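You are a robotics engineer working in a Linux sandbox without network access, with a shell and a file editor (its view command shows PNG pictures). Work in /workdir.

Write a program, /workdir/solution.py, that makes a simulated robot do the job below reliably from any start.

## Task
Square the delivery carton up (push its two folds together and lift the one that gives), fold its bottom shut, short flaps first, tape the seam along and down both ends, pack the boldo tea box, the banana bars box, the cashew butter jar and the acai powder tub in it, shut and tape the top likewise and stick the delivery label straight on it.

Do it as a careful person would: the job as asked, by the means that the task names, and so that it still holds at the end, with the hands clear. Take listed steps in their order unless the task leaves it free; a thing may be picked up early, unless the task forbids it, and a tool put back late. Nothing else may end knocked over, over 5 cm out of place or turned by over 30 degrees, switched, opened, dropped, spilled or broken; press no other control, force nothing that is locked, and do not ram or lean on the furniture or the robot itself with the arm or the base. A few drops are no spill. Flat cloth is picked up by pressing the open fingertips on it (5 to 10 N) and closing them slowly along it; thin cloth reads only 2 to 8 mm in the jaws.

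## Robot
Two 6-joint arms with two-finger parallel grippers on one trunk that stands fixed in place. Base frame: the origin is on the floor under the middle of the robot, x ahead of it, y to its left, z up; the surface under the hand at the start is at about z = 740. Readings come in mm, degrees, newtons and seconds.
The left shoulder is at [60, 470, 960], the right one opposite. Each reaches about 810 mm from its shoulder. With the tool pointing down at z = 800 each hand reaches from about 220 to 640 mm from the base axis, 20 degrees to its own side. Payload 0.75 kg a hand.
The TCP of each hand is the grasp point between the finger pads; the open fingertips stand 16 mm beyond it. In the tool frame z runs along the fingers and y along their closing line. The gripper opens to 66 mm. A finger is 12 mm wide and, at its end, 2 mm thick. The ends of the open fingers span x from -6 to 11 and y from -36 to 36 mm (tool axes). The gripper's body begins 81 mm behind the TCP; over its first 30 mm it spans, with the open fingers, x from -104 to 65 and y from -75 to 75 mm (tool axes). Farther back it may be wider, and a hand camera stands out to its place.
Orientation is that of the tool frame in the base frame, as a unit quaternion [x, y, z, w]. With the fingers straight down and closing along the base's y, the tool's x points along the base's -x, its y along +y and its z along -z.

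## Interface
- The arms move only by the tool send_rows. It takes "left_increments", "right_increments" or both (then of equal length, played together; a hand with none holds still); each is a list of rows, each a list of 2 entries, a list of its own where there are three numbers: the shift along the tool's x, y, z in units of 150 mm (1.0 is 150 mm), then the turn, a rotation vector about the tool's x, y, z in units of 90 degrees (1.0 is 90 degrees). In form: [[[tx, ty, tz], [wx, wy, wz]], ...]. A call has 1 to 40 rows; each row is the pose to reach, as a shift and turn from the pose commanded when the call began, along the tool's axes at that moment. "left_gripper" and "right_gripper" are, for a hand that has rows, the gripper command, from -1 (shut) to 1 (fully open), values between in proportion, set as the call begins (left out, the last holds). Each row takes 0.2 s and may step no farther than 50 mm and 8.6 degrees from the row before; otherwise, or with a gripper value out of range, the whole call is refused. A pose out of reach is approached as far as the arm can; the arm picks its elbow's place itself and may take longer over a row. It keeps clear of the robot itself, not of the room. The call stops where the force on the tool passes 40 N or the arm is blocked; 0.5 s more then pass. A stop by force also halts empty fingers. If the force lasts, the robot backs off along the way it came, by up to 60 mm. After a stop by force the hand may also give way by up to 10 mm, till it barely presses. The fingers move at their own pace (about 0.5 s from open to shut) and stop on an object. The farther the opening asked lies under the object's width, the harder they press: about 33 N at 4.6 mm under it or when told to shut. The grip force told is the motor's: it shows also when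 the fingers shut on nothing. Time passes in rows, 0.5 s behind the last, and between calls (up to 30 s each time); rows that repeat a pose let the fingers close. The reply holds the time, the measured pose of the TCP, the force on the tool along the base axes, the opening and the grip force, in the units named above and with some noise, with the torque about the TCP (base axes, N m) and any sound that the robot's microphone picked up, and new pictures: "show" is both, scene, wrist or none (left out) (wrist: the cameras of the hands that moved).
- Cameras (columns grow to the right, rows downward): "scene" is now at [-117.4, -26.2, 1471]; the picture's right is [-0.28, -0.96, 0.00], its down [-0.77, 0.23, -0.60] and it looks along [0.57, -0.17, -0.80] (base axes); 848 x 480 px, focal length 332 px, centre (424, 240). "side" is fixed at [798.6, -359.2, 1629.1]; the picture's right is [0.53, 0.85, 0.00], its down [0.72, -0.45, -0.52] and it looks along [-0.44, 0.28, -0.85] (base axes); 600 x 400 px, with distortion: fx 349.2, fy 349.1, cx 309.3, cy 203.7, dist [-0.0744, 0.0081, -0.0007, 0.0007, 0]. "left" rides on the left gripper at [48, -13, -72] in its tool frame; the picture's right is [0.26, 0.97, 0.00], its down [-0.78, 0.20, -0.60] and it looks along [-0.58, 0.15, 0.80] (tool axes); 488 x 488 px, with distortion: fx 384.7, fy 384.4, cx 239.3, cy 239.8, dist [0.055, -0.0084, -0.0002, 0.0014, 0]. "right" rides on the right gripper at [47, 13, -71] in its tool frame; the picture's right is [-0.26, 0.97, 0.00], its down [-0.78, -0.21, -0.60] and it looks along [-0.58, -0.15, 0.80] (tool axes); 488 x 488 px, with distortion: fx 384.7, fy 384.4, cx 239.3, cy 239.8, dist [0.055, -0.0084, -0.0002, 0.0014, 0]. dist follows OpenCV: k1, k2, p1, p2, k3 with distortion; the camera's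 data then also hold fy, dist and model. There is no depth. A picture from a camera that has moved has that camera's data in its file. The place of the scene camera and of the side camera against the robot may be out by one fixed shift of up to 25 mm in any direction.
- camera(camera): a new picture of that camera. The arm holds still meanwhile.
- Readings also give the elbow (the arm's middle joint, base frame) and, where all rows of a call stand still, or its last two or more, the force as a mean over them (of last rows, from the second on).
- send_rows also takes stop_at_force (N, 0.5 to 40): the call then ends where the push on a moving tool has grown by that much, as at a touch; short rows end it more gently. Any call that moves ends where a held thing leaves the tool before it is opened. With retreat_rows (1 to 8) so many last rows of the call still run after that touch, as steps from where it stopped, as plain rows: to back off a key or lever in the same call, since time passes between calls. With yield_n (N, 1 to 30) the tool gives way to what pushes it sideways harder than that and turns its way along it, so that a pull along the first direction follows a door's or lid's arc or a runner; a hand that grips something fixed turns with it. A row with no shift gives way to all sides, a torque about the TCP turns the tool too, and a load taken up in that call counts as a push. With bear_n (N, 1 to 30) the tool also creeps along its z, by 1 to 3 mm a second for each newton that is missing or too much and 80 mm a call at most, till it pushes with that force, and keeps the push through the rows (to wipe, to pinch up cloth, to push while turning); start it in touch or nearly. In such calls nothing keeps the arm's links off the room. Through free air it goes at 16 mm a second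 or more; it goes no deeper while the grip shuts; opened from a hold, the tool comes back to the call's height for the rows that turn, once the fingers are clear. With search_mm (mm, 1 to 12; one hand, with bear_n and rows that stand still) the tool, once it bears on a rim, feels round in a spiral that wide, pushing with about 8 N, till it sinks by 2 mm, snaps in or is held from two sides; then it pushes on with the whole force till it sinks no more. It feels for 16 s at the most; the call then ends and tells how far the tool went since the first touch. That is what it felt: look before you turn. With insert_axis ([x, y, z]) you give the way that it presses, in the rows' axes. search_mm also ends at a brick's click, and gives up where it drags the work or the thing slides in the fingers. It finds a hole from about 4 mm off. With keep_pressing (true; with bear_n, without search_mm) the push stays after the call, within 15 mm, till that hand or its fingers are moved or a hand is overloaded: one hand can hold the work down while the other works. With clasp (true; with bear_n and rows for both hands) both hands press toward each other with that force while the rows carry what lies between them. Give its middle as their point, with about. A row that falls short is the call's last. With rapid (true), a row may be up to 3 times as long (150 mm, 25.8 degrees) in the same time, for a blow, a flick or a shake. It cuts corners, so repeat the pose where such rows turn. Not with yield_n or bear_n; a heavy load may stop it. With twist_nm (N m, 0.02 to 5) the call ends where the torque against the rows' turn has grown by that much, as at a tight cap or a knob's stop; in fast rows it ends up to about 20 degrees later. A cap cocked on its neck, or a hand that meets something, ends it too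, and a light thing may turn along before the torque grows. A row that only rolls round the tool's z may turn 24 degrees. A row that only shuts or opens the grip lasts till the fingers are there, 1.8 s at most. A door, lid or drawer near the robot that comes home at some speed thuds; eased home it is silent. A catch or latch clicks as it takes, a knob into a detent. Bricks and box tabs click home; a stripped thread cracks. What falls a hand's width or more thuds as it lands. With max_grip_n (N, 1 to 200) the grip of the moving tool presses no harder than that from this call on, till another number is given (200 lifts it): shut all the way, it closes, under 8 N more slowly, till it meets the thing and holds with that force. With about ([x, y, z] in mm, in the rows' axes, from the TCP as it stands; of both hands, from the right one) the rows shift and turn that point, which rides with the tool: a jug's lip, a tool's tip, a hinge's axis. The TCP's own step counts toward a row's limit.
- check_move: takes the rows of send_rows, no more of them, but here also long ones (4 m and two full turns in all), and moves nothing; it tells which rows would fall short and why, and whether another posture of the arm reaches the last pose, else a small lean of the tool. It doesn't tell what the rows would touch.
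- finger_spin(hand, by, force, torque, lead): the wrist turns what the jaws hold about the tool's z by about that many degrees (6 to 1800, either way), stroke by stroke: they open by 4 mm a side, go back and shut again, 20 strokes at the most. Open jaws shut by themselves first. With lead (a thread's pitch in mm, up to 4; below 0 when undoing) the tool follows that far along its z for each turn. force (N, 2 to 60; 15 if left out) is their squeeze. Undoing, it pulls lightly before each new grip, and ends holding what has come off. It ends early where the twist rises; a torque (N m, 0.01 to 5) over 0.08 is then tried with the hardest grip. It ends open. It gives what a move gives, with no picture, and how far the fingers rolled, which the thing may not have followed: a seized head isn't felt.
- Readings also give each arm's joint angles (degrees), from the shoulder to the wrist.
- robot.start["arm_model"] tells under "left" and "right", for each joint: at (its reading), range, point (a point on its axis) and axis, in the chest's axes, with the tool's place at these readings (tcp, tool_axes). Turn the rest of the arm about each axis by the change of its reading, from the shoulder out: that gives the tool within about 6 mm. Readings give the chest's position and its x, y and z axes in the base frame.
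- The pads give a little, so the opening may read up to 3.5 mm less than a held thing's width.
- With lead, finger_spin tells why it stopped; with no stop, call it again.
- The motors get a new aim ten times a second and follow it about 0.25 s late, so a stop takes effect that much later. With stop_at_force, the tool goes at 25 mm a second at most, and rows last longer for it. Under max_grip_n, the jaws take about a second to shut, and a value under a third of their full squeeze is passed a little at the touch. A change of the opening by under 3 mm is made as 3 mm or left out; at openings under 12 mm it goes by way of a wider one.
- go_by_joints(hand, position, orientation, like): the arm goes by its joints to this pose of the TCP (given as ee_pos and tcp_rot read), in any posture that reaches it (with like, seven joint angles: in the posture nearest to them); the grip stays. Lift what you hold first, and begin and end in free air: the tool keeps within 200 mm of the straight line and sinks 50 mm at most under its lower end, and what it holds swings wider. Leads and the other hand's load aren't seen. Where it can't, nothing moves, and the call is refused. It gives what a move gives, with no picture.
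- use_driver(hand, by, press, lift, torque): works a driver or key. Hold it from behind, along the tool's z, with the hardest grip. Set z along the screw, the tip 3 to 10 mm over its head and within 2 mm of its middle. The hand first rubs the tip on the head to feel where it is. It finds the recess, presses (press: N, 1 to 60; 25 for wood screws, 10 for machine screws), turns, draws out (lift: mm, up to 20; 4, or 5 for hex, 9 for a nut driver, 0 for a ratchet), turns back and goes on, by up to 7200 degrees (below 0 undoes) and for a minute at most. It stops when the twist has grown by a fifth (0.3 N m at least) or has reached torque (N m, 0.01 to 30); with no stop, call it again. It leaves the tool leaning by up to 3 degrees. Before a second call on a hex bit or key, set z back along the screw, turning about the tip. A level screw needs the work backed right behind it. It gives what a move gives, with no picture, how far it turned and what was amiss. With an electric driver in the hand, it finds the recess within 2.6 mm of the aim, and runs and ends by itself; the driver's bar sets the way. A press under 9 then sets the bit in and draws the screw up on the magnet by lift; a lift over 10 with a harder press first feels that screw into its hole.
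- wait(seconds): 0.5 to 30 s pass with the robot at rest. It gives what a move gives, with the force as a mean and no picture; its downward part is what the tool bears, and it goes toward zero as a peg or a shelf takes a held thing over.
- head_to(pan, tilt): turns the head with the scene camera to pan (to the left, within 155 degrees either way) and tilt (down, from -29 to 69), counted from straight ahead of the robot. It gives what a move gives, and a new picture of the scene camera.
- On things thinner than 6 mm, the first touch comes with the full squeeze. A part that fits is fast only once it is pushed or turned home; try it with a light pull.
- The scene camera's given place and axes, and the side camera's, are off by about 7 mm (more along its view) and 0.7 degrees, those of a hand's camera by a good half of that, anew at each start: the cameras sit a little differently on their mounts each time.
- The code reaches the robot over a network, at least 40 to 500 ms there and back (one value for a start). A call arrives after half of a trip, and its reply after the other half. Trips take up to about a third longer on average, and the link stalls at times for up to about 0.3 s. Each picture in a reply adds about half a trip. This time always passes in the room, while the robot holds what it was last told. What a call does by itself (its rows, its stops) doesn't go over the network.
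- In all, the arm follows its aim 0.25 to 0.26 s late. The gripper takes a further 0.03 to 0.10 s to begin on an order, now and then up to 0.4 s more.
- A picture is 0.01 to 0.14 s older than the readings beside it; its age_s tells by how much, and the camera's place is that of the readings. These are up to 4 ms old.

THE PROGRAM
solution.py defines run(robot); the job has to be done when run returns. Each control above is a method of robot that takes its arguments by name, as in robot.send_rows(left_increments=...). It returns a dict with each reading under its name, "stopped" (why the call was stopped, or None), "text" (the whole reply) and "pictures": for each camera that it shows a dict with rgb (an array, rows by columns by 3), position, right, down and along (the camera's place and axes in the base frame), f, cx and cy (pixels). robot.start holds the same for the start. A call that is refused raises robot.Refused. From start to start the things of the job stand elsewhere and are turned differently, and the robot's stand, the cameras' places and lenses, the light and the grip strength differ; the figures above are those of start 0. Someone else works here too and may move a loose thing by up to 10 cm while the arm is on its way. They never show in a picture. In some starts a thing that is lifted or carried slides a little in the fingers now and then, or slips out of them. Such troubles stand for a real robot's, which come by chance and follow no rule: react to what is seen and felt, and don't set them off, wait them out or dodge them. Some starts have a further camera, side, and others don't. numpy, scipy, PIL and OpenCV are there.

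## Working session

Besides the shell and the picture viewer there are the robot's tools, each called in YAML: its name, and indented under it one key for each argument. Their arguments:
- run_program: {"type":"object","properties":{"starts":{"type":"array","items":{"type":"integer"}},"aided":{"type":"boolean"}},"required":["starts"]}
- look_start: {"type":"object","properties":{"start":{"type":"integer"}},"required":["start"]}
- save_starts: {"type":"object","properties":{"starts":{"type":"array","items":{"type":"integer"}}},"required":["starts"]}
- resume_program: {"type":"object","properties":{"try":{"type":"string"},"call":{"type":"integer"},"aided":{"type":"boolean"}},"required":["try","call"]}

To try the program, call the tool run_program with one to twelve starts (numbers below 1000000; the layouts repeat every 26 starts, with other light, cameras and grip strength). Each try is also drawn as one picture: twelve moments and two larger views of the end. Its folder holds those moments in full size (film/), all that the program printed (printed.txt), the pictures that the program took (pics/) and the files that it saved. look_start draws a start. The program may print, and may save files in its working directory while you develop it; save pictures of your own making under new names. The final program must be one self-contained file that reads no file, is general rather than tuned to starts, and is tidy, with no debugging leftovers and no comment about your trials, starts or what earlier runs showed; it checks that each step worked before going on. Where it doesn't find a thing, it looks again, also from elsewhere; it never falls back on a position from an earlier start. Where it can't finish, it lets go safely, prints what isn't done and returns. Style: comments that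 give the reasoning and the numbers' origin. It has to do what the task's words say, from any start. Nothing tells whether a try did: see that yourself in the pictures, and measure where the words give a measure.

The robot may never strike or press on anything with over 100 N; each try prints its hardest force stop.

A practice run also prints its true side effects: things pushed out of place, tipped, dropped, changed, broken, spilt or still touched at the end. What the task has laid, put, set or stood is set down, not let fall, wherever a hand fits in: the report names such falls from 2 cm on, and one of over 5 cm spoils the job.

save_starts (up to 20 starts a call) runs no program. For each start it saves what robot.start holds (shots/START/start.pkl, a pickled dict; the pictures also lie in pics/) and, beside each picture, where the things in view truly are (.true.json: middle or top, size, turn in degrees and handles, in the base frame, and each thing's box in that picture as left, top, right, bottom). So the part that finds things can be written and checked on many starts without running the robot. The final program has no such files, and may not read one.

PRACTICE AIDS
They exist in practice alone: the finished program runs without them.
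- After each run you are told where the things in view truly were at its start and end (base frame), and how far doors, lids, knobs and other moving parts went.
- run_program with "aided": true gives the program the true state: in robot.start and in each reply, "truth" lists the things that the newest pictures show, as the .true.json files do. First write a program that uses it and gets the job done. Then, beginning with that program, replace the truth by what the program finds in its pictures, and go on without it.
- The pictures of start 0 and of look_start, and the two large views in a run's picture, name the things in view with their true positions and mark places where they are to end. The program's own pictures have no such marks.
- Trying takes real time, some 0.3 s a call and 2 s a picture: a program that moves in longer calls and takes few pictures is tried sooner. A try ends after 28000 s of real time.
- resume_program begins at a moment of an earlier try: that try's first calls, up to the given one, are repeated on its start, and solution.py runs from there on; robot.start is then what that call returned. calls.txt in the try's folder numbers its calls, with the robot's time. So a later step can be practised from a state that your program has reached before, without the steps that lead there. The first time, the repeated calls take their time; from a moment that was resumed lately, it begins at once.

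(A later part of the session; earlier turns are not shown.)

```bash
cd /workdir && cat src/25_room.py src/40_carton.py src/50_gun.py dev/dbg.py mk.sh dry.py pr.sh sh.py
```

```text
# ------------------------------------------------------------- keeping clear
def hand_spheres():
    """Spheres that fill the hand as the scene camera shows it: x, y, z, radius, and the finger's side."""
    spheres = []
    for side, z in itertools.product((-1, 1), np.arange(14, -78, -9)):
        wide, thick = min(5 + 0.31 * (TIP - z), 27), min(2 + 0.41 * (TIP - z), 27)
        r = min(thick / 2, 7)
        spheres += [(x * (wide - r), side * (thick - r), z, r, side) for x in (-1, 0, 1)]
    spheres += [(x, y, -88, 13, 0) for x in (-15, 15) for y in np.linspace(-66, 66, 9)]  # the rail
    spheres += [(-15, 0, -122, 34, 0), (-55, 0, -125, 18, 0), (-90, 0, -118, 28, 0)]     # motor and bracket
    spheres += [(52, y, -84, 15, 0) for y in (-12, 12)] + [(0, 0, -160, 35, 0)]          # camera and wrist
    return np.array(spheres)


HAND_SPHERES = hand_spheres()
ROOMY = 20.0  # a gap that covers the errors of sight and of the soft joints in fast moves


def box_gaps(points, boxes):
    """Each point's distance from the nearest box (middle, axes, half sizes); below 0 inside."""
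    middle, axes, half = (np.array(part) for part in zip(*boxes))
    out = np.abs((points - middle[:, None]) @ axes) - half[:, None]
    return (np.linalg.norm(np.maximum(out, 0), axis=2) + np.minimum(out.max(2), 0)).min(0)


def rows_between(hand, a, b):
    """Joint angles, a row each, along the straight line in joint space from a to b."""
    poses = [forward(hand, a + (b - a) * t) for t in np.linspace(0, 1, 7)]
    rows = max(np.abs(b - a).max() / ROW_JOINT, *(
        6 * max(norm(v[0] - u[0]) / ROW_MM, norm(turn_of(u[1].T @ v[1])) / ROW_DEG) for u, v in zip(poses, poses[1:])))
    return list(np.linspace(a, b, int(rows) + 2)[1:])


class Way(list):
    """Poses to pass, and the posture in which to begin."""

    def __init__(self, poses, start):
        super().__init__(poses)
        self.start = start


class Room(Rig):
    """The robot among the things that it knows of, each a list of boxes."""

    def __init__(self, robot):
        super().__init__(robot)
        self.boxes = {"table": [(vec(700, 0, TABLE - 50), np.eye(3), vec(900, 1500, 50))],
                      "platform": [(vec(-112, 0, 742), np.eye(3), vec(300, 700, 100))]}  # as check_move bounds it
        self.held = {hand: np.zeros((0, 5)) for hand in HANDS}  # spheres of what a hand carries
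        self.dice = np.random.default_rng(0)

    def spheres(self, hand, q, opening):
        (p, R), _, points = chain(hand, q)
        own = np.vstack([HAND_SPHERES, self.held[hand]])
        links = np.vstack([np.linspace(points[3], points[2], 9), np.linspace(points[2], points[1], 6)[1:-1]])
        return (np.vstack([p + (own[:, :3] + own[:, 4:] * Y * opening / 2) @ R.T, links]),
                np.r_[own[:, 3], np.full(len(links), 38.0)])

    def gauge(self, hand, opening=None, skip=()):
        """A function that tells a posture's gap to the things and the other arm, but for those to skip."""
        opening = self.opening(hand) if opening is None else opening
        boxes = [box for name, group in self.boxes.items() if name not in skip for box in group]
        others = [self.spheres(h, self.arms[h].q, self.opening(h)) for h in HANDS if h != hand and h not in skip]

        def gap(q):
            points, radii = self.spheres(hand, q, opening)
            gaps = box_gaps(points, boxes)
            for at, size in others:
                gaps = np.minimum(gaps, (cdist(points, at) - size).min(1))
            return (gaps - radii).min()
        return gap

    def judge(self, hand, way, gap):
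        """The least gap along a way, and how awkward its postures are."""
        try:
            track = np.array(self.tracks({hand: way}, 25, {hand: way.start})[hand])
        except Trouble:
            return -np.inf, 0
        straight = max(0, 30 - np.abs(track[:, 4]).min()) + max(0, 55 - track[:, 2].min())
        twisted = max(0, np.abs(track[:, [3, 5]]).max() - 155)
        far = np.abs(way.start - self.arms[hand].q).max()
        return min(map(gap, track)), 0.3 * (straight + twisted) + 0.02 * far

    def choose(self, hand, ways, opening=None, skip=(), least=3.0):
        """Of several lists of poses that would do, the one with most room; the earlier, the better liked."""
        best, best_score, gauge = None, -np.inf, self.gauge(hand, opening, skip)
        for (rank, poses), bend in itertools.product(enumerate(ways), (1, -1)):
            if best_score > ROOMY - 0.1 * rank:
                break
            if all(posture(hand, pose, bend) is not None for pose in poses):
                way = Way(poses, posture(hand, poses[0], bend))
                gap, awkward = self.judge(hand, way, gauge)
                score = min(gap, ROOMY) - awkward - 0.1 * rank
                if gap >= least and score > best_score:
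                    best, best_score = way, score
        if best is None:
            raise Trouble(f"the {hand} hand has no room or reach for its next move")
        return best

    def route(self, hand, goal, opening):
        """Rows to a posture: the shortest chain of free joint moves by way of poses above and behind both ends."""
        ends = [self.arms[hand].q, goal]
        gap = self.gauge(hand, max(opening, self.opening(hand)))
        tight = [(forward(hand, q)[0], gap(q)) for q in ends]

        def free(q):
            # An end may lie close to things; the gap has to grow from there.
            p = forward(hand, q)[0]
            return gap(q) >= min(ROOMY, *(g - 2 + 0.12 * norm(p - at) for at, g in tight))

        def passable(a, b):
            steps = 2 + int(np.abs(b - a) @ vec(11, 11, 8, 3, 4, 2) / 25)  # mm a degree, each joint
            return all(map(free, self.dice.permutation(np.linspace(a, b, steps))))

        nodes = list(ends)
        for q, back, up in itertools.product(ends, (0, 50, 130), (0, 50, 130, 250)):
            p, R = forward(hand, q)
            nodes.append(posture(hand, (p - back * R[:, 2] + up * Z, R), q[4]) if back or up else None)
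        for t in self.dice.random(80):
            q = ends[0] + (goal - ends[0]) * t + self.dice.normal(vec(0, -15, -10, 0, 0, 0), 20)
            nodes.append(np.clip(q, LOWEST + 10, HIGHEST - 10))
        if ends[0][4] * goal[4] < 0:
            nodes += [np.r_[q[:4], bend, q[5]] for q in nodes[-40:] for bend in (-BENT - 2, BENT + 2)]
        nodes = np.array(ends + [q for q in nodes[2:] if q is not None and abs(q[4]) >= BENT and free(q)])
        scaled = nodes * vec(2, 2, 1.7, 1, 1, 1)
        cost, passed = cdist(scaled, scaled) + 5, set()
        # The wrist goes over to its other side only by a short step of that joint alone.
        rest = np.delete(nodes, 4, 1)
        cost[(np.outer(nodes[:, 4], nodes[:, 4]) < 0) & (cdist(rest, rest) > 0)] = np.inf
        cost[(np.outer(nodes[:, 4], nodes[:, 4]) < -(BENT + 3) ** 2)] = np.inf
        for _ in range(300):
            length, before = dijkstra(cost, indices=1, return_predecessors=True)
            if np.isinf(length[0]):
                break
            path = [0]
            while path[-1] != 1:
                path.append(before[path[-1]])
            for a, b in zip(path, path[1:]):
                if (a, b) not in passed and not passable(nodes[a], nodes[b]):
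                    cost[a, b] = cost[b, a] = np.inf
                    break
                passed.add((a, b))
            else:
                rows = [q for a, b in zip(path, path[1:]) for q in rows_between(hand, nodes[a], nodes[b])]
                return [q for q in rows if abs(q[4]) >= BENT]
        raise Trouble(f"the {hand} arm finds no free way")

    def travel(self, grip=None, **options):
        """Take left= and right= through free air to where their ways begin, together where they keep apart."""
        ways = {hand: options.pop(hand) for hand in list(options) if hand in HANDS}
        tracks = {hand: self.route(hand, way.start, (grip or {}).get(hand, 0)) for hand, way in ways.items()}
        rows = max(map(len, tracks.values()))
        tracks = {hand: track + track[-1:] * (rows - len(track)) for hand, track in tracks.items()}
        over = [hand for hand in ways if ways[hand].start[4] * self.arms[hand].q[4] < 0]

        def apart(*step):
            (a, r), (b, s) = (self.spheres(hand, q, WIDE) for hand, q in zip(tracks, step))
            return (cdist(a, b) - s - r[:, None]).min() > ROOMY

        if len(ways) == 2 and (over or not all(map(apart, *tracks.values()))):
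            return [self.travel(grip, **{hand: way}, **options) for hand, way in ways.items()][-1]
        for hand in over:
            row = next(k for k, q in enumerate(tracks[hand]) if q[4] * self.arms[hand].q[4] < 0)
            self.play({hand: tracks[hand][:row] or [self.arms[hand].q]}, grip)
            tracks[hand] = tracks[hand][row:]
            self.swing(hand, tracks[hand][0])
        return self.play(tracks, grip, **options)


# ---------------------------------------------------------------- the carton
# Its measures, taken from pictures: the creases lie on the inner faces, and the
# short flaps hinge one board lower so that the long ones close over them.
LONG, SHORT, HIGH, BOARD, FLAP, SLOT = 220.0, 150.0, 101.0, 3.5, 76.0, 3.0


def carton_boxes(middle, axes, near=(0, 0), far=(0, 0)):
    """The squared carton's boards. Axes: along the seam, across it, out of the near end.

    near and far: how far the short and the long flaps of each end are folded in.
    """
    boxes = []
    for quarter in range(4):
        wall = axes @ rot_z(90 * quarter)
        long = quarter % 2
        out, wide = ((SHORT, LONG) if long else (LONG, SHORT))
        at = middle + wall[:, 0] * (out + BOARD) / 2
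        boxes.append((at, wall, vec(BOARD, wide, HIGH) / 2))
        for end, angles in ((wall, near), (wall @ rot_x(180), far)):
            flap = end @ rot_y(-angles[long])
            hinge = at + end[:, 2] * (HIGH / 2 - BOARD * (1 - long))
            boxes.append((hinge + flap[:, 2] * FLAP / 2, flap, vec(BOARD, wide - 2 * SLOT, FLAP) / 2))
    return boxes


# -------------------------------------------------------------- the tape gun
# Measured in pictures, in the gun's axes: from the handle toward the nose,
# toward the blade's side, and up the roll's axis. The origin is where the hand
# grips, on the handle next to the roll, so that the weight has little lever.
ROLL, ROLL_R = vec(80, 27, 0), 53.5
ROLLER, ROLLER_R = vec(185.5, -31.5, 0), 13.0
BLADE = vec(176, -1, 0)
HANDLE_END = vec(-109, 0, 0)
GUN_HALF = 29.0
GUN_TO_TOOL = np.diag([1.0, -1, -1])  # this way round the wrist's roll is in mid-range while taping


def gun_boxes(p, axes):
    parts = [(ROLL, a, vec(ROLL_R, 0.42 * ROLL_R, GUN_HALF)) for a in (0, 45, 90, 135)]
    parts += [(vec(-44, 0, 0), 0, vec(65, 10, 14)), (vec(160, -9, 0), -35, vec(48, 19, GUN_HALF))]
    return [(p + axes @ at, axes @ rot_z(a), half) for at, a, half in parts]


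def gun_spheres():
    """The held gun, in the tool frame."""
    outline = [ROLL + rot_z(a) @ X * (ROLL_R - 13) for a in range(0, 360, 30)]
    outline += [*np.linspace(ROLLER, ROLL, 6)[:4], *np.linspace(HANDLE_END + 10 * X, -25 * X, 5)]
    return np.array([(*GUN_TO_TOOL @ (p + Z * z), 13, 0) for p in outline for z in (-16, 16)])




# ================= development only
import os,pickle,signal,sys,threading,time,base64,zlib,traceback
np.set_printoptions(precision=1, suppress=True, linewidth=170)
def watchdog(seconds):
    def bite():
        threading.Event().wait(seconds); log('WATCHDOG'); os._exit(3)
    threading.Thread(target=bite,daemon=True).start(); signal.alarm(int(seconds)+30)
T0=time.time()
def log(*a):
    with open('log.txt','a') as f: print(*a,file=f)
TRUTH={}
def tsum(r,tag=''):
    T={t['name'].replace('delivery carton','C').strip():t for t in r.get('truth') or []}
    s='  TRUE '+str(tag)+' '
    if 'C inside' in T: s+='in%s y%s '%(T['C inside']['top'],T['C inside']['yaw'])
    if 'C' in T: s+='C%s y%s tilt%s '%(T['C']['centre'],T['C']['yaw'],T['C']['tilt'])
    for w in('left','right'):
        if 'C %s wall'%w in T: s+='W=%d '%(T['C %s wall'%w]['now']); break
    for e in('bottom','top'):
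        s+=e[0].upper()+':'+','.join(w[0]+(str(int(T['C %s %s flap'%(w,e)]['now'])) if 'C %s %s flap'%(w,e) in T else '?') for w in('left','right','front','back'))+' '
    log(s.replace('.0','')); return T
CALLS=[0]; RIG=[]; DRY=globals().get('DRY',False)
_call=Rig.call
def call(self,name,**a):
    r=_call(self,name,**a); CALLS[0]+=1
    odd=[l for l in r['text'].split('\n') if l and not l.startswith(('left_','right_','time_s','chest','head pan','taken','left joints allow','right joints allow'))]
    if odd or r['stopped']: log('  !',CALLS[0],name,odd,r['stopped'])
    for t in r.get('truth') or []: TRUTH[t['name']]=t
    return r
Rig.call=call
def I(v): return str(np.round(v).astype(int).tolist()).replace(' ','')
def rep(rig,*hands,tag=''):
    for h in hands:
        p,R=rig.pose(h)
        log(' ',tag,h[0].upper(),'#%d t%.0f'%(CALLS[0],rig.now['time_s']),'miss',I(rig.miss(h)),'F',I(rig.now[h+'_ft_force']),'o',rig.opening(h))
def save(name,rig,**more):
    pickle.dump(dict(calls=CALLS[0],arms={h:a.__dict__ for h,a in rig.arms.items()},more=more,truth=TRUTH,boxes=rig.boxes),open('ck_%s.pkl'%name,'wb')); log('== checkpoint',name,'call',CALLS[0],'t',rig.now['time_s'],'real',round(time.time()-T0))
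def begin(robot,limit=900):
    watchdog(limit); rig=Room(robot); more={}; RIG[:]=[rig]
    for t in robot.start.get('truth') or []: TRUTH[t['name']]=t
    if 'RESUME' in globals():
        d=pickle.loads(zlib.decompress(base64.b64decode(RESUME))); CALLS[0]=d['calls']; more=d['more']; TRUTH.update(d['truth']); rig.boxes=d.get('boxes',rig.boxes)
        for h in HANDS: rig.arms[h].__dict__.update(d['arms'][h])
    else:
        rig.arms['left'].zero=vec(0.45,0.07,0.29,-1.91,0.44,-0.3); rig.arms['right'].zero=vec(-0.29,0.12,0,1.63,0.19,-0.5)
        for h in HANDS: rig.swing(h,rig.joints(h)+vec(0,-2,-2,0,4,0))
    return rig,more
def tips(rig,tag,C=np.zeros(3),e=X):
    o=[]; n=np.cross(Z,e)
    for h in HANDS:
        p,R=rig.pose(h); t=p+R[:,2]*TIP-C; o+=[h[0],vec(t@e,t@n,t[2]),vec(*rig.now[h+'_ft_force']).round()]
    log(tag,CALLS[0],*o)
CAM={'left':(vec(48,-13,-72),vec(-.58,.15,.80)),'right':(vec(47,13,-71),vec(-.58,-.15,.80))}
def view(rig,hand,eye,target):
    c,a=CAM[hand]; d=unit(target-eye); Rs=[turn(d*roll)@tool(d,Y+.01*X)@tool(a,Y).T for roll in range(0,360,10)]
    rig.travel(**{hand:rig.choose(hand,[[(eye-R@c,R)] for R in Rs])},show='wrist'); return shot(rig,hand)
def shot(rig,hand,r=None):
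    c=dict((r or rig.now)['pictures'][hand]); (p,R),(p0,R0)=rig.pose(hand),rig.read_pose(hand); M=R@R0.T
    c['position']=p+M@(vec(*c['position'])-p0)
    for k in('right','down','along'): c[k]=M@vec(*c[k])
    return c
def gunpose(roller,T,h,off=vec(185.5,-31.5,0)):
    u=-(T*cos(h)+Z*sin(h)); a=np.cross(Z,T); w=np.cross(a,u)
    return roller-u*off[0]-w*off[1]-a*off[2],np.column_stack([u,w,a])@GUN_TO_TOOL
def gtrue(rig,tag=''):
    t=[t for t in rig.now.get('truth') or [] if 'gun' in t['name']]; p,R=rig.pose('right')
    log('  GUN',tag,[(R.T@(vec(*t['centre'])-p),R.T@(vec(*t['handles'][0])-p)) for t in t],[t for t in rig.now.get('truth') or [] if 'tape' in t['name'] and 'gun' not in t['name']])
def true_room(rig):
    for n,t in TRUTH.items():
        if 'size' in t and 'centre' in t and 'carton' not in n and 'gun' not in n: rig.boxes[n]=[(vec(*t['centre']),rot_z(t['yaw']),vec(*t['size'])/2)]
_choose=Room.choose
def choose(self,hand,ways,opening=None,skip=(),least=3.0):
    ways=list(ways); g=self.gauge(hand,opening,skip)
    try: w=_choose(self,hand,ways,opening,skip,least)
    except Trouble:
        if QUIET[0]: raise
        W=[Way(w,posture(hand,w[0],b)) for w in ways for b in(1,-1) if all(posture(hand,p,b) is not None for p in w)]
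        J=[self.judge(hand,w,g)[0] for w in W]; log('  gaps',hand,len(W),'of',len(ways),np.round(sorted(J)[-8:]))
        if J and max(J)>-1e9: why(self,hand,W[int(np.argmax(J))],opening,skip)
        else: log(['x' if posture(hand,p) is None else posture(hand,p).round() for p in ways[0]])
        raise
    if DRY: log('  chose',hand,[i for i,v in enumerate(ways) if v[0] is w[0] and v[-1] is w[-1]],'of',len(ways),'gap %.0f'%self.judge(hand,w,g)[0],w.start.round())
    return w
Room.choose=choose; QUIET=[False]
def goto(rig,hand,*poses,**k): return rig.travel(**{hand:rig.choose(hand,[[p] for p in poses],least=-5)},**k)
def why(rig,hand,w,opening=None,skip=()):
    names=[n for n in list(rig.boxes)+list(HANDS) if n not in skip and n!=hand]; rig.boxes['_']=[(vec(0,0,-1e4),np.eye(3),vec(1,1,1))]
    for n in names:
        g=rig.gauge(hand,opening,[m for m in list(rig.boxes)+list(HANDS) if m not in(n,'_')]); v=vec(*[g(posture(hand,p,w.start[4])) for p in w])
        if v.min()<10: log('   ',n,v.round())
    del rig.boxes['_']
GUN0=(vec(471,-591,769)+rot_z(13)@vec(-45,-18,0),rot_z(13))

def true_front():
    """middle of the front wall's inner face, and axes (toward its right end, inward, toward the bottom)"""
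    T=TRUTH; b,t=T['delivery carton front bottom flap'],T['delivery carton front top flap']
    e=-unit(b['axis']); C=vec(*b['pivot'])+np.cross(Z,e)*50.5; C[2]=740
    return C,unit(e*[1,1,0])
#!/bin/sh
# mk.sh "experiment.py ..." [checkpoint.pkl]
cd /workdir; cat src/*.py dev/dbg.py $1 dev/tail.py > solution.py
if [ -n "$2" ]; then python3 -c "
import base64,zlib,pickletools,re
b=open('$2','rb').read(); open('solution.py','a').write('\nRESUME=%r\n'%base64.b64encode(zlib.compress(b)))"; grep "checkpoint $(basename $2 .pkl | cut -c4-) " $(dirname $2)/log.txt; fi
python3 -m py_compile solution.py
#!/usr/bin/env python3
"""dry.py [start]: runs solution.py on an ideal fake robot (no physics) to catch planning errors"""
import sys,os,pickle,json,glob,numpy as np
s=int(sys.argv[1]) if len(sys.argv)>1 else 0
G={'__name__':'sol','DRY':True}; exec(compile(open('/workdir/solution.py').read(),'solution.py','exec'),G)
os.makedirs('/tmp/dry',exist_ok=True); os.chdir('/tmp/dry'); open('log.txt','w').close()
class Fake:
    class Refused(Exception): pass
    def __init__(self):
        self.start=pickle.load(open(f'/workdir/shots/{s}/start.pkl','rb'))
        self.start['truth']=[t for f in glob.glob(f'/workdir/shots/{s}/pics/*.true.json') for t in json.load(open(f))['things']]; self.t=0
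    def __getattr__(self,name):
        def f(**a):
            r=dict(self.start,truth=[],text='',stopped=None); rig=G['RIG'][0]
            self.t+=.8+.2*len(a.get('left_increments') or a.get('right_increments') or [])+a.get('seconds',0)
            for h in G['HANDS']:
                if h+'_gripper' in a: self.start[h+'_opening']=r[h+'_opening']=33*(a[h+'_gripper']+1)
                if rig.arms[h].q is None: continue
                q=rig.arms[h].q-rig.arms[h].zero; p,R=G['forward'](h,q)
                r[h+'_ee_pos']=p; r[h+'_tcp_rot']=G['Rotation'].from_matrix(R).as_quat(); r[h+'_joint angles']=np.insert(q,2,0)
            r['time_s']=self.t; return r
        return f
for n in('rep','tips','tsum','gtrue'): G[n]=lambda *a,**k:None
G['run'](Fake()); print(open('log.txt').read())
#!/bin/sh
cat $(ls -d /workdir/runs/* | sort -V | tail -1)/log.txt
#!/usr/bin/env python3
"""sh.py pattern [cols] [scale] [crop x0,y0,x1,y1] : montage of the last run's pictures -> v/a.png"""
import sys,glob,os,cv2,numpy as np
sys.path.insert(0,'/workdir/dev'); from vis import grid
run=os.environ.get('RUN') or sorted(glob.glob('/workdir/runs/*'),key=lambda d:int(os.path.basename(d).split('_')[0]))[-1]
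fs=[]
for p in sys.argv[1].split(','): fs+=sorted(glob.glob(f'{run}/pics/{p}.png'))
n=int(sys.argv[2]) if len(sys.argv)>2 else 4; k=float(sys.argv[3]) if len(sys.argv)>3 else 1
ims=[]
for f in fs:
    a=cv2.imread(f)
    if len(sys.argv)>4 and ('scene' in f or 'side' in f): x0,y0,x1,y1=map(int,sys.argv[4].split(',')); a=a[y0:y1,x0:x1]
    if 'left' in f or 'right' in f: a=a[::-1,::-1]
    a=cv2.resize(a,None,fx=k,fy=k,interpolation=cv2.INTER_CUBIC if k>1 else cv2.INTER_AREA)
    cv2.putText(a,os.path.basename(f)[:-4],(4,14),0,.5,(255,0,255),1); ims.append(a)
cv2.imwrite('/workdir/v/a.png',grid(ims,min(n,len(ims)))); print(run,len(ims))
```

```bash
cd /workdir && for f in dev/sq.py dev/e19.py dev/fl.py dev/f2.py dev/tp.py dev/e27.py dev/e29.py dev/e28.py dev/e30.py dev/tail.py; do echo "#### $f"; cat $f; done
```

```text
#### dev/sq.py
def true_flat():
    a=vec(*TRUTH['delivery carton left wall']['pivot']); b=vec(*TRUTH['delivery carton back wall']['pivot']); e=unit((b-a)*[1,1,0]); C=a-e*40; C[2]=740
    return C,e
def square(rig,C,e):
    n=np.cross(Z,e); rig.boxes['carton']=[(C+75*e+6*Z,np.column_stack([e,n,Z]),vec(185,126,6))]
    P=lambda s,z:C+e*s+Z*z
    def F(a,lean,ds=0,dz=0):
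        y=-e*cos(lean)+Z*sin(lean)
        return tip_at(P(111+150*cos(a)+ds,2.8+150*sin(a)+dz)+26*y,leaning(-e,lean))
    L=rig.choose('left',[[tip_at(P(s,z),leaning(rot_z(y)@e,44,r)) for s,z in((-125,40),(-120,1),(-112,1))] for y in(0,10,20,30,-10) for r in(0,180)],0,('table','carton'))
    RL=L[0][1]
    rig.travel(left=L,right=rig.choose('right',[[F(2,42,15,35),F(2,42),F(45,36),F(85,0)]],50,('table','carton')),grip=dict(left=0,right=50))
    rig.move(left=L[1:3],right=[F(2,42,7),F(2,42)],pace=[15,4])
    rig.move(left=[L[2]]*4,right=[F(a,42) for a in(2,2,6,16)],pace=6,push=dict(left=e*28,right=-e*28),show='scene'); tsum(rig.now)
    if TRUTH['delivery carton left wall']['now']<10 and not DRY: raise Trouble('flat')
    for As,f in((((30,40),(45,36)),14),(((60,30),(80,20)),6)):
        u=-e*cos(As[1][0]*.4)-Z*sin(As[1][0]*.4)
        rig.move(left=[L[2]]*len(As),right=[F(*a) for a in As],pace=18,push=dict(left=e*f,right=u*f))
    rig.go('right',F(85,0,0,2),pace=8,push=-8*Z)
    rig.go('left',[tip_at(P(-140,40),RL),tip_at(P(-200,130),RL),tip_at(P(-270,200),RL)])
    rig.boxes['carton']=carton_boxes(P(0,78.5),np.column_stack([e,Z,-n]))
#### dev/e19.py
def true_flat():
    a=vec(*TRUTH['delivery carton left wall']['pivot']); b=vec(*TRUTH['delivery carton back wall']['pivot']); e=unit((b-a)*[1,1,0]); C=a-e*40; C[2]=740
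    return C,e
def square(rig,C,e):
    n=np.cross(Z,e); rig.boxes['carton']=[(C+75*e+6*Z,np.column_stack([e,n,Z]),vec(185,126,6))]
    P=lambda s,z:C+e*s+Z*z
    def F(a,lean,ds=0,dz=0):
        y=-e*cos(lean)+Z*sin(lean)
        return tip_at(P(111+150*cos(a)+ds,2.8+150*sin(a)+dz)+26*y,leaning(-e,lean))
    L=rig.choose('left',[[tip_at(P(s,z),leaning(rot_z(y)@e,44,r)) for s,z in((-125,40),(-120,1),(-112,1))] for y in(0,10,20,30,-10) for r in(0,180)],0,('table','carton'))
    RL=L[0][1]
    rig.travel(left=L,right=rig.choose('right',[[F(2,42,15,35),F(2,42),F(45,36),F(85,0)]],50,('table','carton')),grip=dict(left=0,right=50))
    rig.move(left=L[1:3],right=[F(2,42,7),F(2,42)],pace=[15,4])
    rig.move(left=[L[2]]*4,right=[F(a,42) for a in(2,2,6,16)],pace=6,push=dict(left=e*28,right=-e*28),show='scene'); tsum(rig.now)
    if TRUTH['delivery carton left wall']['now']<10 and not DRY: raise Trouble('flat')
    for As,f in((((30,40),(45,36)),14),(((60,30),(80,20)),6)):
        u=-e*cos(As[1][0]*.4)-Z*sin(As[1][0]*.4)
        rig.move(left=[L[2]]*len(As),right=[F(*a) for a in As],pace=18,push=dict(left=e*f,right=u*f))
    rig.go('right',F(85,0,0,2),pace=8,push=-8*Z)
    rig.go('left',[tip_at(P(-140,40),RL),tip_at(P(-200,130),RL),tip_at(P(-270,200),RL)])
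    rig.boxes['carton']=carton_boxes(P(0,78.5),np.column_stack([e,Z,-n]))
def run(robot):
    rig,m=begin(robot)
    t=TRUTH['acai powder tub']; g=vec(*t['centre'])+Z*10; d=vec(598,-30,g[2])
    w=rig.choose('right',[[(p,leaning(rot_z(a)@X,l,r)) for p in(g+60*Z,g,g+20*Z,d+20*Z,d,d+70*Z)] for l in(40,45,50) for a in(40,25) for r in(90,-90)],66,('acai powder tub','table','leaflet'))
    rig.travel(right=w); rig.go('right',w[1],pace=25); rig.grip(right=0,force=24,rows=6); rig.go('right',w[2:5],pace=30); rig.grip(right=66); rig.go('right',w[5]); t['centre']=d-10*Z; true_room(rig)
    C,e=true_flat(); c=C+75*e; d=vec(430,-160,740)-75*Y; D=tool(-Z,X)
    goto(rig,'right',tip_at(c+40*Z,D)); rig.go('right',[tip_at(c+10*Z,D),tip_at(d+10*Z,rot_z(2)@D)],pace=12,push=-10*Z); rig.go('right',tip_at(d+150*Z-100*Y,D),show='scene')
    C,e=(vec(430,-160,740),-Y) if DRY else true_flat(); log(C,e); square(rig,C,e); save('held',rig,C=C,e=e); n=np.cross(Z,e); C=C+e*4
    P=lambda s,z:C+e*s+Z*z
    V=lambda a,dz=0:tip_at(P(107-26+150*cos(a),5+150*sin(a)+dz),leaning(-e,0))
    rig.go('right',[V(a) for a in (90,100,115,128)],pace=15,push=-6*Z,show='scene'); tsum(rig.now); rep(rig,'right')
    rig.call('wait',seconds=20)
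    rig.go('right',[V(115),V(100),V(90)],pace=12,push=-4*Z,show='scene'); tsum(rig.now)
    rig.go('right',[V(90,10),V(90,50)],pace=[2,20],show='scene'); tsum(rig.now)
    rig.call('wait',seconds=5); tsum(rig.call('camera',camera='scene'))
    save('square',rig)
    C,e=(C,e) if DRY else true_front(); n=np.cross(Z,e); a=90 if DRY else TRUTH['delivery carton left wall']['now']
    M=P(75*cos(a),78.5); A=np.column_stack([e,Z,-n]); rig.boxes['carton']=carton_boxes(M,A)
    g=P(75*cos(a),5.2+150*sin(a))-n*84
    ways=[]
    for az in(20,10,0,30):
        for up in(Z,-Z):
            R=tool(rot_z(az)@n-0.1*Z,up); w=[tip_at(g-n*55,tool(rot_z(az)@n-0.4*Z,up)),tip_at(g,R)]
            for t,yaw,z in((0,0,110),(30,0,165),(60,-20,175),(95,-45,165),(95,-90,155),(92,-90,127)):
                T=rot_z(yaw)@turn(-e*t); w.append(tip_at(vec(*(M[:2]+(vec(420,-170)-M[:2])*t/92),740+z)+T@(g-M),T@R))
            ways.append(w)
    w=rig.choose('right',ways,40,('carton',))
    rig.travel(right=w,grip=dict(right=40),show='scene'); rig.go('right',w[1],pace=20); rig.grip(right=0,rows=4); rep(rig,'right')
    for k in range(2,8):
        rig.go('right',w[k],pace=25 if k<7 else 10,show='scene'); tsum(rig.now)
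    rig.grip(right=40); rig.go('right',shifted(w[-1],80*Z),show='scene'); tsum(rig.now)
    save('flipped',rig)
#### dev/fl.py
def true_stand(end='bottom',old=None):
    if DRY: return old
    T=TRUTH; f,b=(vec(*T['delivery carton %s %s flap'%(w,end)]['pivot']) for w in('front','back'))
    e=unit(vec(*T['delivery carton back %s flap'%end]['axis'])*[1,1,0]); e=e*np.sign(e[0])
    return (f+b)/2-Z*50.5,np.column_stack([e,np.cross(Z,e),Z])
def flap_frame(M,A,quarter,a):
    """hinge, and axes (outer normal, along the hinge, toward the free edge)"""
    wall=A@rot_z(90*quarter); long=quarter%2
    return M+wall@vec((SHORT if long else LONG)/2,0,HIGH/2-BOARD*(1-long)),wall@rot_y(-a)
def set_boxes(rig,M,A,angles,far=(0,0)):
    rig.boxes['carton']=[b for k,b in enumerate(carton_boxes(M,A,far=far)) if k%3!=1]
    for q,a in enumerate(angles):
        H,F=flap_frame(M,A,q,a); rig.boxes['flap%d'%q]=[(H+F@vec(BOARD,0,FLAP)/2,F,vec(BOARD,(LONG if q%2 else SHORT)-2*SLOT,FLAP)/2)]
def fold(rig,hand,M,A,quarter,pinch,upto,along=0,leans=(0,10,-10,20,-20),r=55,opening=30,start=0,keep=False,end=0):
    ways=[]; A2=np.arange(pinch,upto,18.)[1:].tolist()+[upto]
    for lean,last in itertools.product(leans,(8,-8)):
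        for roll in(1,-1):
            def at(a,b,gap,lean,up=0):
                H,F=flap_frame(M,A,quarter,a); G=flap_frame(M,A,quarter,b)[1]
                R=tool(G@vec(0,sin(lean),-cos(lean)),roll*G[:,0])
                return tip_at(H+F@vec(BOARD,along,r)-G[:,0]*gap/2+up*Z,R)
            k=lambda a:np.clip((95-a)/(95-pinch),0,1)
            ways.append([at(0,12*(pinch>0),3.5,lean,45)]+[at(a,a+6*(pinch>0),3.5,lean) for a in np.linspace(0,pinch,4)]+[at(pinch,pinch*.8,opening,lean)]+[at(a,pinch*.8*k(a)+end*(1-k(a)),opening,lean if keep else lean*k(a)+last*(1-k(a))) for a in A2])
    w=rig.choose(hand,ways,opening,('flap%d'%quarter,)+(('flap0','flap2','flap3') if quarter%2 else ()),least=-7)
    rig.travel(**{hand:w},grip={hand:opening}); rig.go(hand,w[1],pace=20)
    if pinch:
        rig.grip(**{hand:0},rows=3)
        rig.go(hand,w[2:5],pace=10,show='scene'); rep(rig,hand); tsum(rig.now)
        rig.grip(**{hand:opening},rows=2)
    rig.go(hand,w[5:],pace=10,show='scene'); rep(rig,hand); tsum(rig.now)
    return w
def lift(rig,hand,by=80,**k):
    rig.go(hand,shifted(rig.arms[hand].aim,by*Z),pace=20,**k)
def hook_ways(M,A,quarter,upto,along=0,leans=(0,8,-8,16,-16),end=10,start=0,r_end=54):
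    ways=[]
    for lean in leans:
        for roll in(1,-1):
            def at(a,out=0,down=0):
                H,F=flap_frame(M,A,quarter,a); b=np.interp(a,(48,95),(25,end)); G=flap_frame(M,A,quarter,b)[1]
                p=H+F@vec(BOARD,along,FLAP-down)-flap_frame(M,A,quarter,max(a,48))[1]@vec(0,0,FLAP-np.interp(a,(80,110),(54,r_end)))+G[:,0]*2
                return tip_at(p+out*flap_frame(M,A,quarter,0)[1][:,0],tool(G@vec(0,sin(lean),-cos(lean)),roll*G[:,0]))
            ways.append([at(start,15,-35),at(start,15),at(start)]+[at(a,0,np.interp(a,(0,25,50),(5,4,0))) for a in np.r_[np.arange(start+3,upto,15.),upto]])
    return ways
def ang(name): return 0 if DRY else TRUTH['delivery carton %s flap'%name]['now']
def vee_ways(M,A,quarter,along,upto=92,start=0,leans=(45,52,38),yaws=(0,12,-12),opening=56,r0=62):
    ways=[]; inward=-flap_frame(M,A,quarter,0)[1][:,0]
    for lean,yaw,roll in itertools.product(leans,yaws,(0,180)):
        R=leaning(rot_z(yaw)@inward,lean); end=(opening+2)*cos(lean)*cos(yaw)-BOARD-1
        def at(a,off=0):
            H,F=flap_frame(M,A,quarter,a)
            return tip_at(H+F@vec(BOARD+1+off,along,min(r0,(end+4.5*cos(a))/max(sin(a),.1)))-R[:,1]*(opening/2+1),R@rot_z(roll))
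        ways.append([at(start,25)]+[at(a) for a in np.linspace(start,upto,7)])
    return ways
def pinch_ways(M,A,quarter,pinch,upto,along=0,leans=(0,10,-10,20,-20),r=55,r_end=None,opening=30,keep=False,end=0):
    ways=[]; A2=np.linspace(pinch,upto,7)[1:]
    for lean,last,roll in itertools.product(leans,(4,-4),(1,-1)):
        def at(a,b,gap,lean,up=0):
            H,F=flap_frame(M,A,quarter,a); G=flap_frame(M,A,quarter,b)[1]
            return tip_at(H+F@vec(BOARD,along,np.interp(a,(50,90),(r,r_end or r)))-G[:,0]*gap/2+up*Z,tool(G@vec(0,sin(lean),-cos(lean)),roll*G[:,0]))
        k=lambda a:np.clip((95-a)/(95-pinch),0,1)
        ways.append([at(0,12*(pinch>0),3.5,lean,45)]+[at(a,a+6*(pinch>0),3.5,lean) for a in np.linspace(0,pinch,4)]+[at(pinch,pinch*.8,opening,lean)]+[at(a,pinch*.8*k(a)+end*(1-k(a)),opening,lean if keep else lean*k(a)+last*(1-k(a))) for a in A2])
    return ways
def step(rig,tag,need=None,**k):
    rig.move(show='scene',**k); rep(rig,*[h for h in HANDS if h in k],tag=tag); tsum(rig.now)
    if need and not DRY and ang(need[0])<need[1]: raise Trouble('stop '+tag)
#### dev/f2.py
def overfold(rig,C,e):
    n=np.cross(Z,e); C=C+e*4; P=lambda s,z:C+e*s+Z*z
    V=lambda a,dz=0:tip_at(P(107-26+150*cos(a),5+150*sin(a)+dz),leaning(-e,0))
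    rig.go('right',[V(a) for a in (90,100,115,128,135)],pace=15,push=-6*Z,show='scene'); tsum(rig.now); rep(rig,'right')
    rig.call('wait',seconds=10)
    rig.go('right',[V(120),V(105),V(90)],pace=12,push=-4*Z)
    rig.go('right',[V(90,10),V(90,50)],pace=[2,20],show='scene'); tsum(rig.now)
def flip(rig):
    C,e=(vec(425,-167,740),-Y) if DRY else true_front(); n=np.cross(Z,e); a=87 if DRY else TRUTH['delivery carton left wall']['now']
    P=lambda s,z:C+e*s+Z*z
    M=P(75*cos(a),78.5); A=np.column_stack([e,Z,-n]); rig.boxes['carton']=carton_boxes(M,A)
    g=P(75*cos(a),5.2+150*sin(a))-n*84; ways=[]
    for az in(20,10,0,30):
        for up in(Z,-Z):
            R=tool(rot_z(az)@n-0.1*Z,up); w=[tip_at(g-n*55,tool(rot_z(az)@n-0.4*Z,up)),tip_at(g,R)]
            for t,yaw,z in((0,0,110),(30,0,165),(60,-20,175),(90,-55,165),(90,-112,155),(89,-112,126)):
                T=rot_z(yaw)@turn(-e*t); w.append(tip_at(vec(*(M[:2]+(vec(435,-125)-M[:2])*t/90),740+z)+T@(g-M),T@R))
            ways.append(w)
    w=rig.choose('right',ways,40,('carton',))
    rig.travel(right=w,grip=dict(right=40)); rig.go('right',w[1],pace=20); rig.grip(right=0,rows=4)
    rig.go('right',w[2:],pace=[25]*5+[8])
    rig.grip(right=40); rig.go('right',shifted(w[-1],80*Z),show='scene'); tsum(rig.now)
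    return true_stand(old=(vec(442,-122,866),rot_z(-19)))
def astride_ways(M,A,opening=45,leans=(45,52,38,60)):
    ways=[]
    for lean,roll in itertools.product(leans,(90,-90)):
        R=leaning(A[:,0],lean,roll); Rb=turn(A[:,0]*-8)@R
        def short(a,r,off=0,out=9):
            H,F=flap_frame(M,A,2,a); return tip_at(H+F@vec(BOARD+4+off,0,r)+A[:,1]*(SHORT/2+BOARD+out-opening/2),R if a<70 else Rb)
        def long(a,off=0,up=0):
            H,F=flap_frame(M,A,1,a); return tip_at(H+F@vec(BOARD/2+off,0,54)-A[:,0]*85-A[:,1]*opening/2+Z*4,R)
        ways.append([short(0,-15,25,-30),short(0,-15,2,-30),short(0,-15,12,-30),short(0,58,12)]+[short(a,r) for a,r in((0,58),(15,58),(30,56),(48,52),(65,46),(80,40))]+[short(98,38,0,2),long(0,2)]+[long(a) for a in(15,30,45,60,75,90)])
    return ways
def far_ways(M,A,opening=44,deep=47):
    ways=[]
    for y,tilt,lean,roll in itertools.product((30,20,38),(15,22,8),(0,8),(0,180)):
        H=flap_frame(M,A,0,0)[0]
        def at(x,z,t,l):
            R=turn(A[:,0]*t)@leaning(A[:,0],l); return tip_at(H+A@vec(x,y,z)+R[:,1]*(opening/2+2),R@rot_z(roll))
        ways.append([at(20,95,35,lean+8),at(16,58,30,lean+5),at(3,58,30,lean+5),at(-18,54,26,lean),at(-33,42,22,lean),at(-36,22,tilt,lean),at(-36,0,tilt,0),at(-38,-15,tilt,0),at(-41,-deep,tilt,0)])
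    return ways
def shorts(rig,S):
    set_boxes(rig,*S,(0,0,0,0)); e=S[1][:,0]
    L=rig.choose('left',astride_ways(*S),45,('flap0','flap1','flap2','flap3','carton','right'))
    R=rig.choose('right',far_ways(*S),44,('flap0','carton','left'),least=0)
    rig.travel(left=L,right=R,grip=dict(left=45,right=44))
    rig.move(left=L[1],right=R[1],pace=20)
    step(rig,'a',('left bottom',25),right=R[2:5],left=[L[1]]*3,pace=10,push=dict(right=-8*e,left=8*e))
    step(rig,'a2',('left bottom',80),right=R[5:7],left=[L[1]]*2,pace=10,push=dict(right=-6*Z))
    step(rig,'b',('left bottom',120),right=R[7:],left=L[2:4],pace=15)
    step(rig,'c',('right bottom',15),left=L[4:8],right=[R[-1]]*4,pace=10,push=dict(right=-7*e-6*Z,left=11*e))
    step(rig,'d',('right bottom',84),left=L[8:11],right=[R[-1]]*3,pace=10,push=dict(left=-8*Z,right=-6*Z))
    rig.call('wait',seconds=4)
    rig.go('right',R[7:2:-1]+[R[0]],pace=20,show='scene'); tsum(rig.now)
    S=true_stand(old=S); set_boxes(rig,*S,(80,0,90,0))
    return S,L
def longs(rig,S,L):
    L=astride_ways(*S)[1][6:]
    n=S[1][:,1]
    R=rig.choose('right',vee_ways(*S,3,-72,90,r0=62,opening=52),52,('flap3','flap2','flap0','carton','left'))
    rig.travel(right=R,grip=dict(right=52))
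    step(rig,'e',('back bottom',15),right=R[1:4],left=[L[4]]*3,pace=10,push=dict(right=10*n,left=-7*n))
    step(rig,'e2',('back bottom',35),right=R[4:6],left=[L[4]]*2,pace=10,push=dict(right=5*n-8*Z,left=-3*n))
    step(rig,'f',('back bottom',80),right=R[6:],left=[L[4]]*2,pace=10,push=dict(right=-14*Z))
    save('three',rig,S=S)
    rig.go('left',L[5],pace=20)
    step(rig,'g',('front bottom',15),left=L[6:9],right=[R[-1]]*3,pace=10,push=dict(left=-10*n,right=6*n-14*Z))
    step(rig,'h',('front bottom',80),left=L[9:],right=[R[-1]]*3,pace=10,push=dict(left=-16*Z,right=-10*Z))
    rig.go('right',shifted(R[-1],-60*R[-1][1][:,2]),show='scene'); tsum(rig.now); S=true_stand(old=S); set_boxes(rig,*S,(90,)*4)
    return S
#### dev/tp.py
def hold_ways(M,A,along=-85,leans=(45,52,38),opening=54):
    top=M+Z*(HIGH/2+BOARD/2+4)+A[:,0]*along
    return [[tip_at(top+Z*z,leaning(A[:,0],l,r)) for z in(75,50,0)] for l in leans for r in(90,)]
def take_gun(rig):
    g,G=GUN0; R=G@GUN_TO_TOOL
    w=rig.choose('right',[[(g+Z*z,R) for z in(90,0)]],45,('table',)); rig.travel(right=w,grip=dict(right=45)); rig.settle('right')
    rig.go('right',w[1],pace=20); rig.grip(right=0); rig.arms['right'].load=.35; rig.held['right']=gun_spheres()
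    rig.go('right',[(g+20*Z,R),(g+150*Z,R)],pace=[6,25])
def G(S,along,z,h,y=0):
    M,A=S; return gunpose(M+A@vec(along,y,HIGH/2+BOARD/2+z),-A[:,0],h)
def gun_true(rig):
    t=TRUTH['green tape gun']; p,R=rig.pose('right'); Gm=R@GUN_TO_TOOL; c,h=vec(*t['centre']),vec(*t['handles'][0])
    d=Gm.T@(c-h); twist=atan2(d[1],np.hypot(d[0],d[2]))-atan2(18,93); droop=atan2(-d[2],d[0]); A=Gm@rot_y(droop)@rot_z(twist)
    return c+A@vec(140.5,-49.5,0),twist,droop,A
def carton_true(end='bottom'):
    T=TRUTH; g=lambda w,k='pivot':vec(*T['delivery carton %s %s flap'%(w,end)][k])
    e=unit(g('back','axis')); e=e*np.sign(e[0]); n=g('front')-g('back'); n=unit(n-e*(n@e)); n=n*np.sign(np.cross(e,n)[2])
    return (g('front')+g('back'))/2+BOARD/2*Z,np.column_stack([e,n,np.cross(e,n)])
END=['bottom']
def gstep(rig,tag,cams=(),show='scene',**k):
    rig.move(show=show,**k)
    if DRY: return
    T=list(rig.now['truth'])
    for c in cams: T+=rig.call('camera',camera=c)['truth']
    O,A=carton_true(END[0]); r,tw,dr,_=gun_true(rig); p,R=rig.pose('right'); r0=p+R@GUN_TO_TOOL@ROLLER; pa,Ra=rig.arms['right'].aim
    log(tag,'#%d'%CALLS[0],'aim',I(A.T@(pa+Ra@GUN_TO_TOOL@ROLLER-O)),'hand',I(A.T@(r0-O)),'true',I(A.T@(r-O)),'tw %.0f dr %.0f'%(tw,dr),'F',I(A.T@rig.now['right_ft_force']),'Mz %.2f'%(R[:,2]@rig.now['right_moment']),'o',rig.opening('right'),'| C',I(O),I(turn_of(A)),'Lmiss',I(A.T@rig.miss('left')),'flaps',I([ang('front '+END[0]),ang('back '+END[0])]))
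    for t in T:
        if 'tape' in t['name'] and 'gun' not in t['name']: log('   TAPE',t)
def GF(S,along,z,h,fa=0,fz=0):
    p,R=G(S,along,z,h); e=S[1][:,0]; F=fa*e+fz*Z; A=R@GUN_TO_TOOL
    m=(np.cross(A@ROLLER,F)+np.cross(A@vec(65,18,0),3.4*Z))@A[:,2]/1000
    return p+1.3*fa*e+.8*fz*Z,turn(A[:,2]*9*m)@R
def put_gun(rig):
    g,G=GUN0; R=G@GUN_TO_TOOL
    w=Way([(g+Z*z,R) for z in(60,1)],posture('right',(g+Z*60,R))); rig.travel(right=w); rig.settle('right')
    rig.go('right',w[1],pace=12); rig.arms['right'].load=0; rig.held['right']=np.zeros((0,5)); rig.grip(right=45); rig.go('right',(g+90*Z,R))
    rig.boxes['gun']=gun_boxes(g,G)
#### dev/e27.py
def run(robot):
    rig,m=begin(robot,1800); S=m['S']; E=LONG/2+BOARD+13; e=S[1][:,0]
    lift(rig,'left',70)
    L=rig.choose('left',[[tip_at(S[0]+Z*(HIGH/2+BOARD/2+4+z)-e*25,leaning(rot_z(-y)@e,l,90)) for z in(75,50,0)] for y in(10,20,30) for l in(45,52)],54,('flap0','flap1','flap2','flap3','carton'))
    rig.travel(left=L,grip=dict(left=60)); rig.settle('left')
    step(rig,'hold',('front bottom',80),left=L[1:],pace=10,push=dict(left=-26*Z))
    take_gun(rig); S=true_stand(old=S); set_boxes(rig,*S,(90,)*4)
    w=Way([G(S,E+15,-52,93)],posture('right',G(S,E+15,-52,93),-1))
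    rig.travel(right=w); rig.settle('right'); gstep(rig,'ready',right=w[0])
    save('gun',rig,S=S)
    h=95
    for k,f in enumerate((8,14,20,26)):
        gstep(rig,'h%d f%d'%(h,f),right=[G(S,E-4,-58+k*2,h),G(S,E-4,-55+k*2,h)],pace=8,push=dict(right=-f*e))
        if 'rip' in rig.now['text'].replace('grip',''): break
    f+=6
    for z in(-40,-25,-10): gstep(rig,'z%d'%z,right=G(S,E-4,z,h),pace=5,push=dict(right=-f*e+2*Z))
    gstep(rig,'edge',('side',),right=[G(S,E-4,2,h),G(S,E-8,11,h)],pace=4,push=dict(right=-f*e*.7))
    gstep(rig,'on',right=[G(S,110,14,105),G(S,100,12,100)],pace=5,push=dict(right=-3*Z-8*e))
    for al in(80,55,30): gstep(rig,'top',right=G(S,al,11,100),pace=8,push=dict(right=-10*Z))
    rig.call('camera',camera='side')
    save('half',rig,S=S)
#### dev/e29.py
def run(robot):
    rig,m=begin(robot,1800); S=m['S']; rig.held['right']=gun_spheres(); E=LONG/2+BOARD; e,n=S[1][:,0],S[1][:,1]; f=4.8
    gstep(rig,'wall',right=[GF(S,E+13,-58,93),GF(S,E+13,-58,91,-f)],pace=8)
    gstep(rig,'up',right=GF(S,E+13,-5,91,-f),pace=8)
    gstep(rig,'edge',right=[GF(S,E+13*cos(a),13*sin(a),91,-f*cos(a),-f*sin(a)) for a in(0,30,60,90)],pace=5)
    gstep(rig,'top',right=GF(S,50,13,95,0,-8),pace=10)
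    L=lambda al,z,y:tip_at(S[0]+Z*(HIGH/2+BOARD/2+4+z)+e*al,leaning(rot_z(-y)@e,52,90))
    gstep(rig,'slide',right=GF(S,-20,13,95,0,-8),left=L(-100,0,0),pace=10,push=dict(left=-16*Z))
    gstep(rig,'top',right=GF(S,-75,13,95,0,-10),pace=10)
    save('end',rig,S=S)
    for z in(4,10):
        gstep(rig,'Lup',left=L(-100,z,0),pace=10)
        if ang('back bottom')<86: return
    gstep(rig,'Rup',('side',),right=GF(S,-75,22,95),pace=10)
#### dev/e28.py
def run(robot):
    rig,m=begin(robot,1800); S=m['S']; rig.held['right']=gun_spheres(); E=LONG/2+BOARD; e,n=S[1][:,0],S[1][:,1]; f=5.5
    lift(rig,'left',30); goto(rig,'left',tip_at(S[0]+Z*110-e*50+n*130,leaning(rot_z(-60)@e,50,90)))
    gstep(rig,'top',right=[GF(S,a,13,np.interp(a,(-100,-60),(28,95)),-1,-f) for a in np.linspace(-60,-100,7)],pace=25)
    L=rig.choose('left',[[tip_at(S[0]+Z*(HIGH/2+BOARD/2+4+z)-e*a+n*b,leaning(rot_z(-y)@e,l,90)) for z in(30,0)] for b in(15,28) for a in(25,10,0) for y in(50,60,70) for l in(45,52,58)],66,('flap0','flap1','flap2','flap3','carton'))
    rig.travel(left=L); step(rig,'brace',left=L[1],pace=10,push=dict(left=-24*Z))
    save('end',rig,S=S)
    gstep(rig,'edge',right=[GF(S,-E,13,26,-1,-4),GF(S,-E-12,11,24,-1),GF(S,-E-18,0,22),GF(S,-E-16,-8,22,0,-1)],pace=6)
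    gstep(rig,'press',right=GF(S,-E-13,-9,22,f,-1),pace=6)
    for z in(-25,-55): gstep(rig,'down',right=GF(S,-E-13,z,22,f,-1),pace=6)
    save('down',rig,S=S)
    if not DRY and gun_true(rig)[0][2]>890: return
    for h,d in((42,0),(50,0),(58,0),(66,0),(66,12),(66,25),(80,30)):
        b=vec(9.5*-cos(h)+30.5*sin(h),9.5*sin(h)+30.5*cos(h))
        gstep(rig,'cut%d'%h,right=GF(S,-E-b[0],-55-d,h,3),pace=6)
        if 'snap' in rig.now['text']: break
    gstep(rig,'away',('side',),right=[GF(S,-E-50,-70,h),GF(S,-E-50,60,h)],pace=15)
#### dev/e30.py
def clasp_ways(side,path,c=12):
    ways=[]
    for t0,t1,d0,d1,roll in itertools.product((15,),(20,),(0,-12,12,-24,24),(0,-12,12,-24,24),(0,180)):
        w=[]
        for M,A,u,off in path:
            d=np.interp(u,(0,1),(d0,d1)); t=np.interp(u,(0,1),(t0,-t1)); B=A@rot_z(90-90*side)
            line=B@vec(cos(45+d),sin(45+d),0); R=turn(line*t)@tool(np.cross(line,B[:,2]),line)@rot_z(roll)
            w.append(tip_at(M+B@vec(-LONG/2-BOARD+33*cos(45+d),SHORT/2+BOARD-33*sin(45+d),-c)-off*R[:,2],R))
        ways.append(w)
    return ways
def turn_over(rig,S,goal,az):
    M,A=S; az0=atan2(A[1,0],A[0,0]); end=vec(*goal,TABLE+BOARD+HIGH/2)
    for sense in(1,-1):
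        def at(u,z,off=0):
            p=M+(end-M)*u; p[2]=z
            return p,rot_y(180*u*sense)@rot_z(az0+(-az-az0)*u),u,off
        path=[at(0,M[2],45),at(0,M[2]),at(0,M[2]+25)]+[at(u,955) for u in np.linspace(.1,1,7)]+[at(1,end[2]+25),at(1,end[2]),at(1,end[2],45)]
        try: W={h:rig.choose(h,clasp_ways(s,path),66,('carton','flap0','flap1','flap2','flap3','left','right')) for h,s in(('left',1),('right',-1))}; break
        except Trouble: pass
    L,R=W['left'],W['right']; rig.travel(left=L,right=R,grip=dict(left=66,right=66)); rig.settle(*HANDS)
    rig.move(left=L[1],right=R[1],pace=10)
    for a,b,pace in((1,2,8),(2,3,8),(3,5,25),(5,7,25),(7,10,25),(10,11,25),(11,12,6)):
        n=unit(L[b-1][0]-R[b-1][0]); f=dict(left=-14*n,right=14*n)
        step(rig,'k%d'%a,left=L[a:b],right=R[a:b],pace=pace,push=f); log('   aim',I(path[b-1][0]))
        if not DRY and a==2 and TRUTH['delivery carton inside']['top'][2]<925: return
    rig.move(left=L[11],right=R[11]); step(rig,'off',left=L[12],right=R[12],pace=10)
    return end,rot_z(az)
def run(robot):
    rig,m=begin(robot,1800); S=m['S']
    S=turn_over(rig,S,(450,-220),35); save('up',rig,S=S)
#### dev/tail.py

_run=run
def run(robot):
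    try: _run(robot)
    except Exception: log(''.join(traceback.format_exc().splitlines(True)[-1:]+[l for l in traceback.format_exc().splitlines(True) if "File" in l][-5:]))
    log('END calls',CALLS[0],'real',round(time.time()-T0))
```

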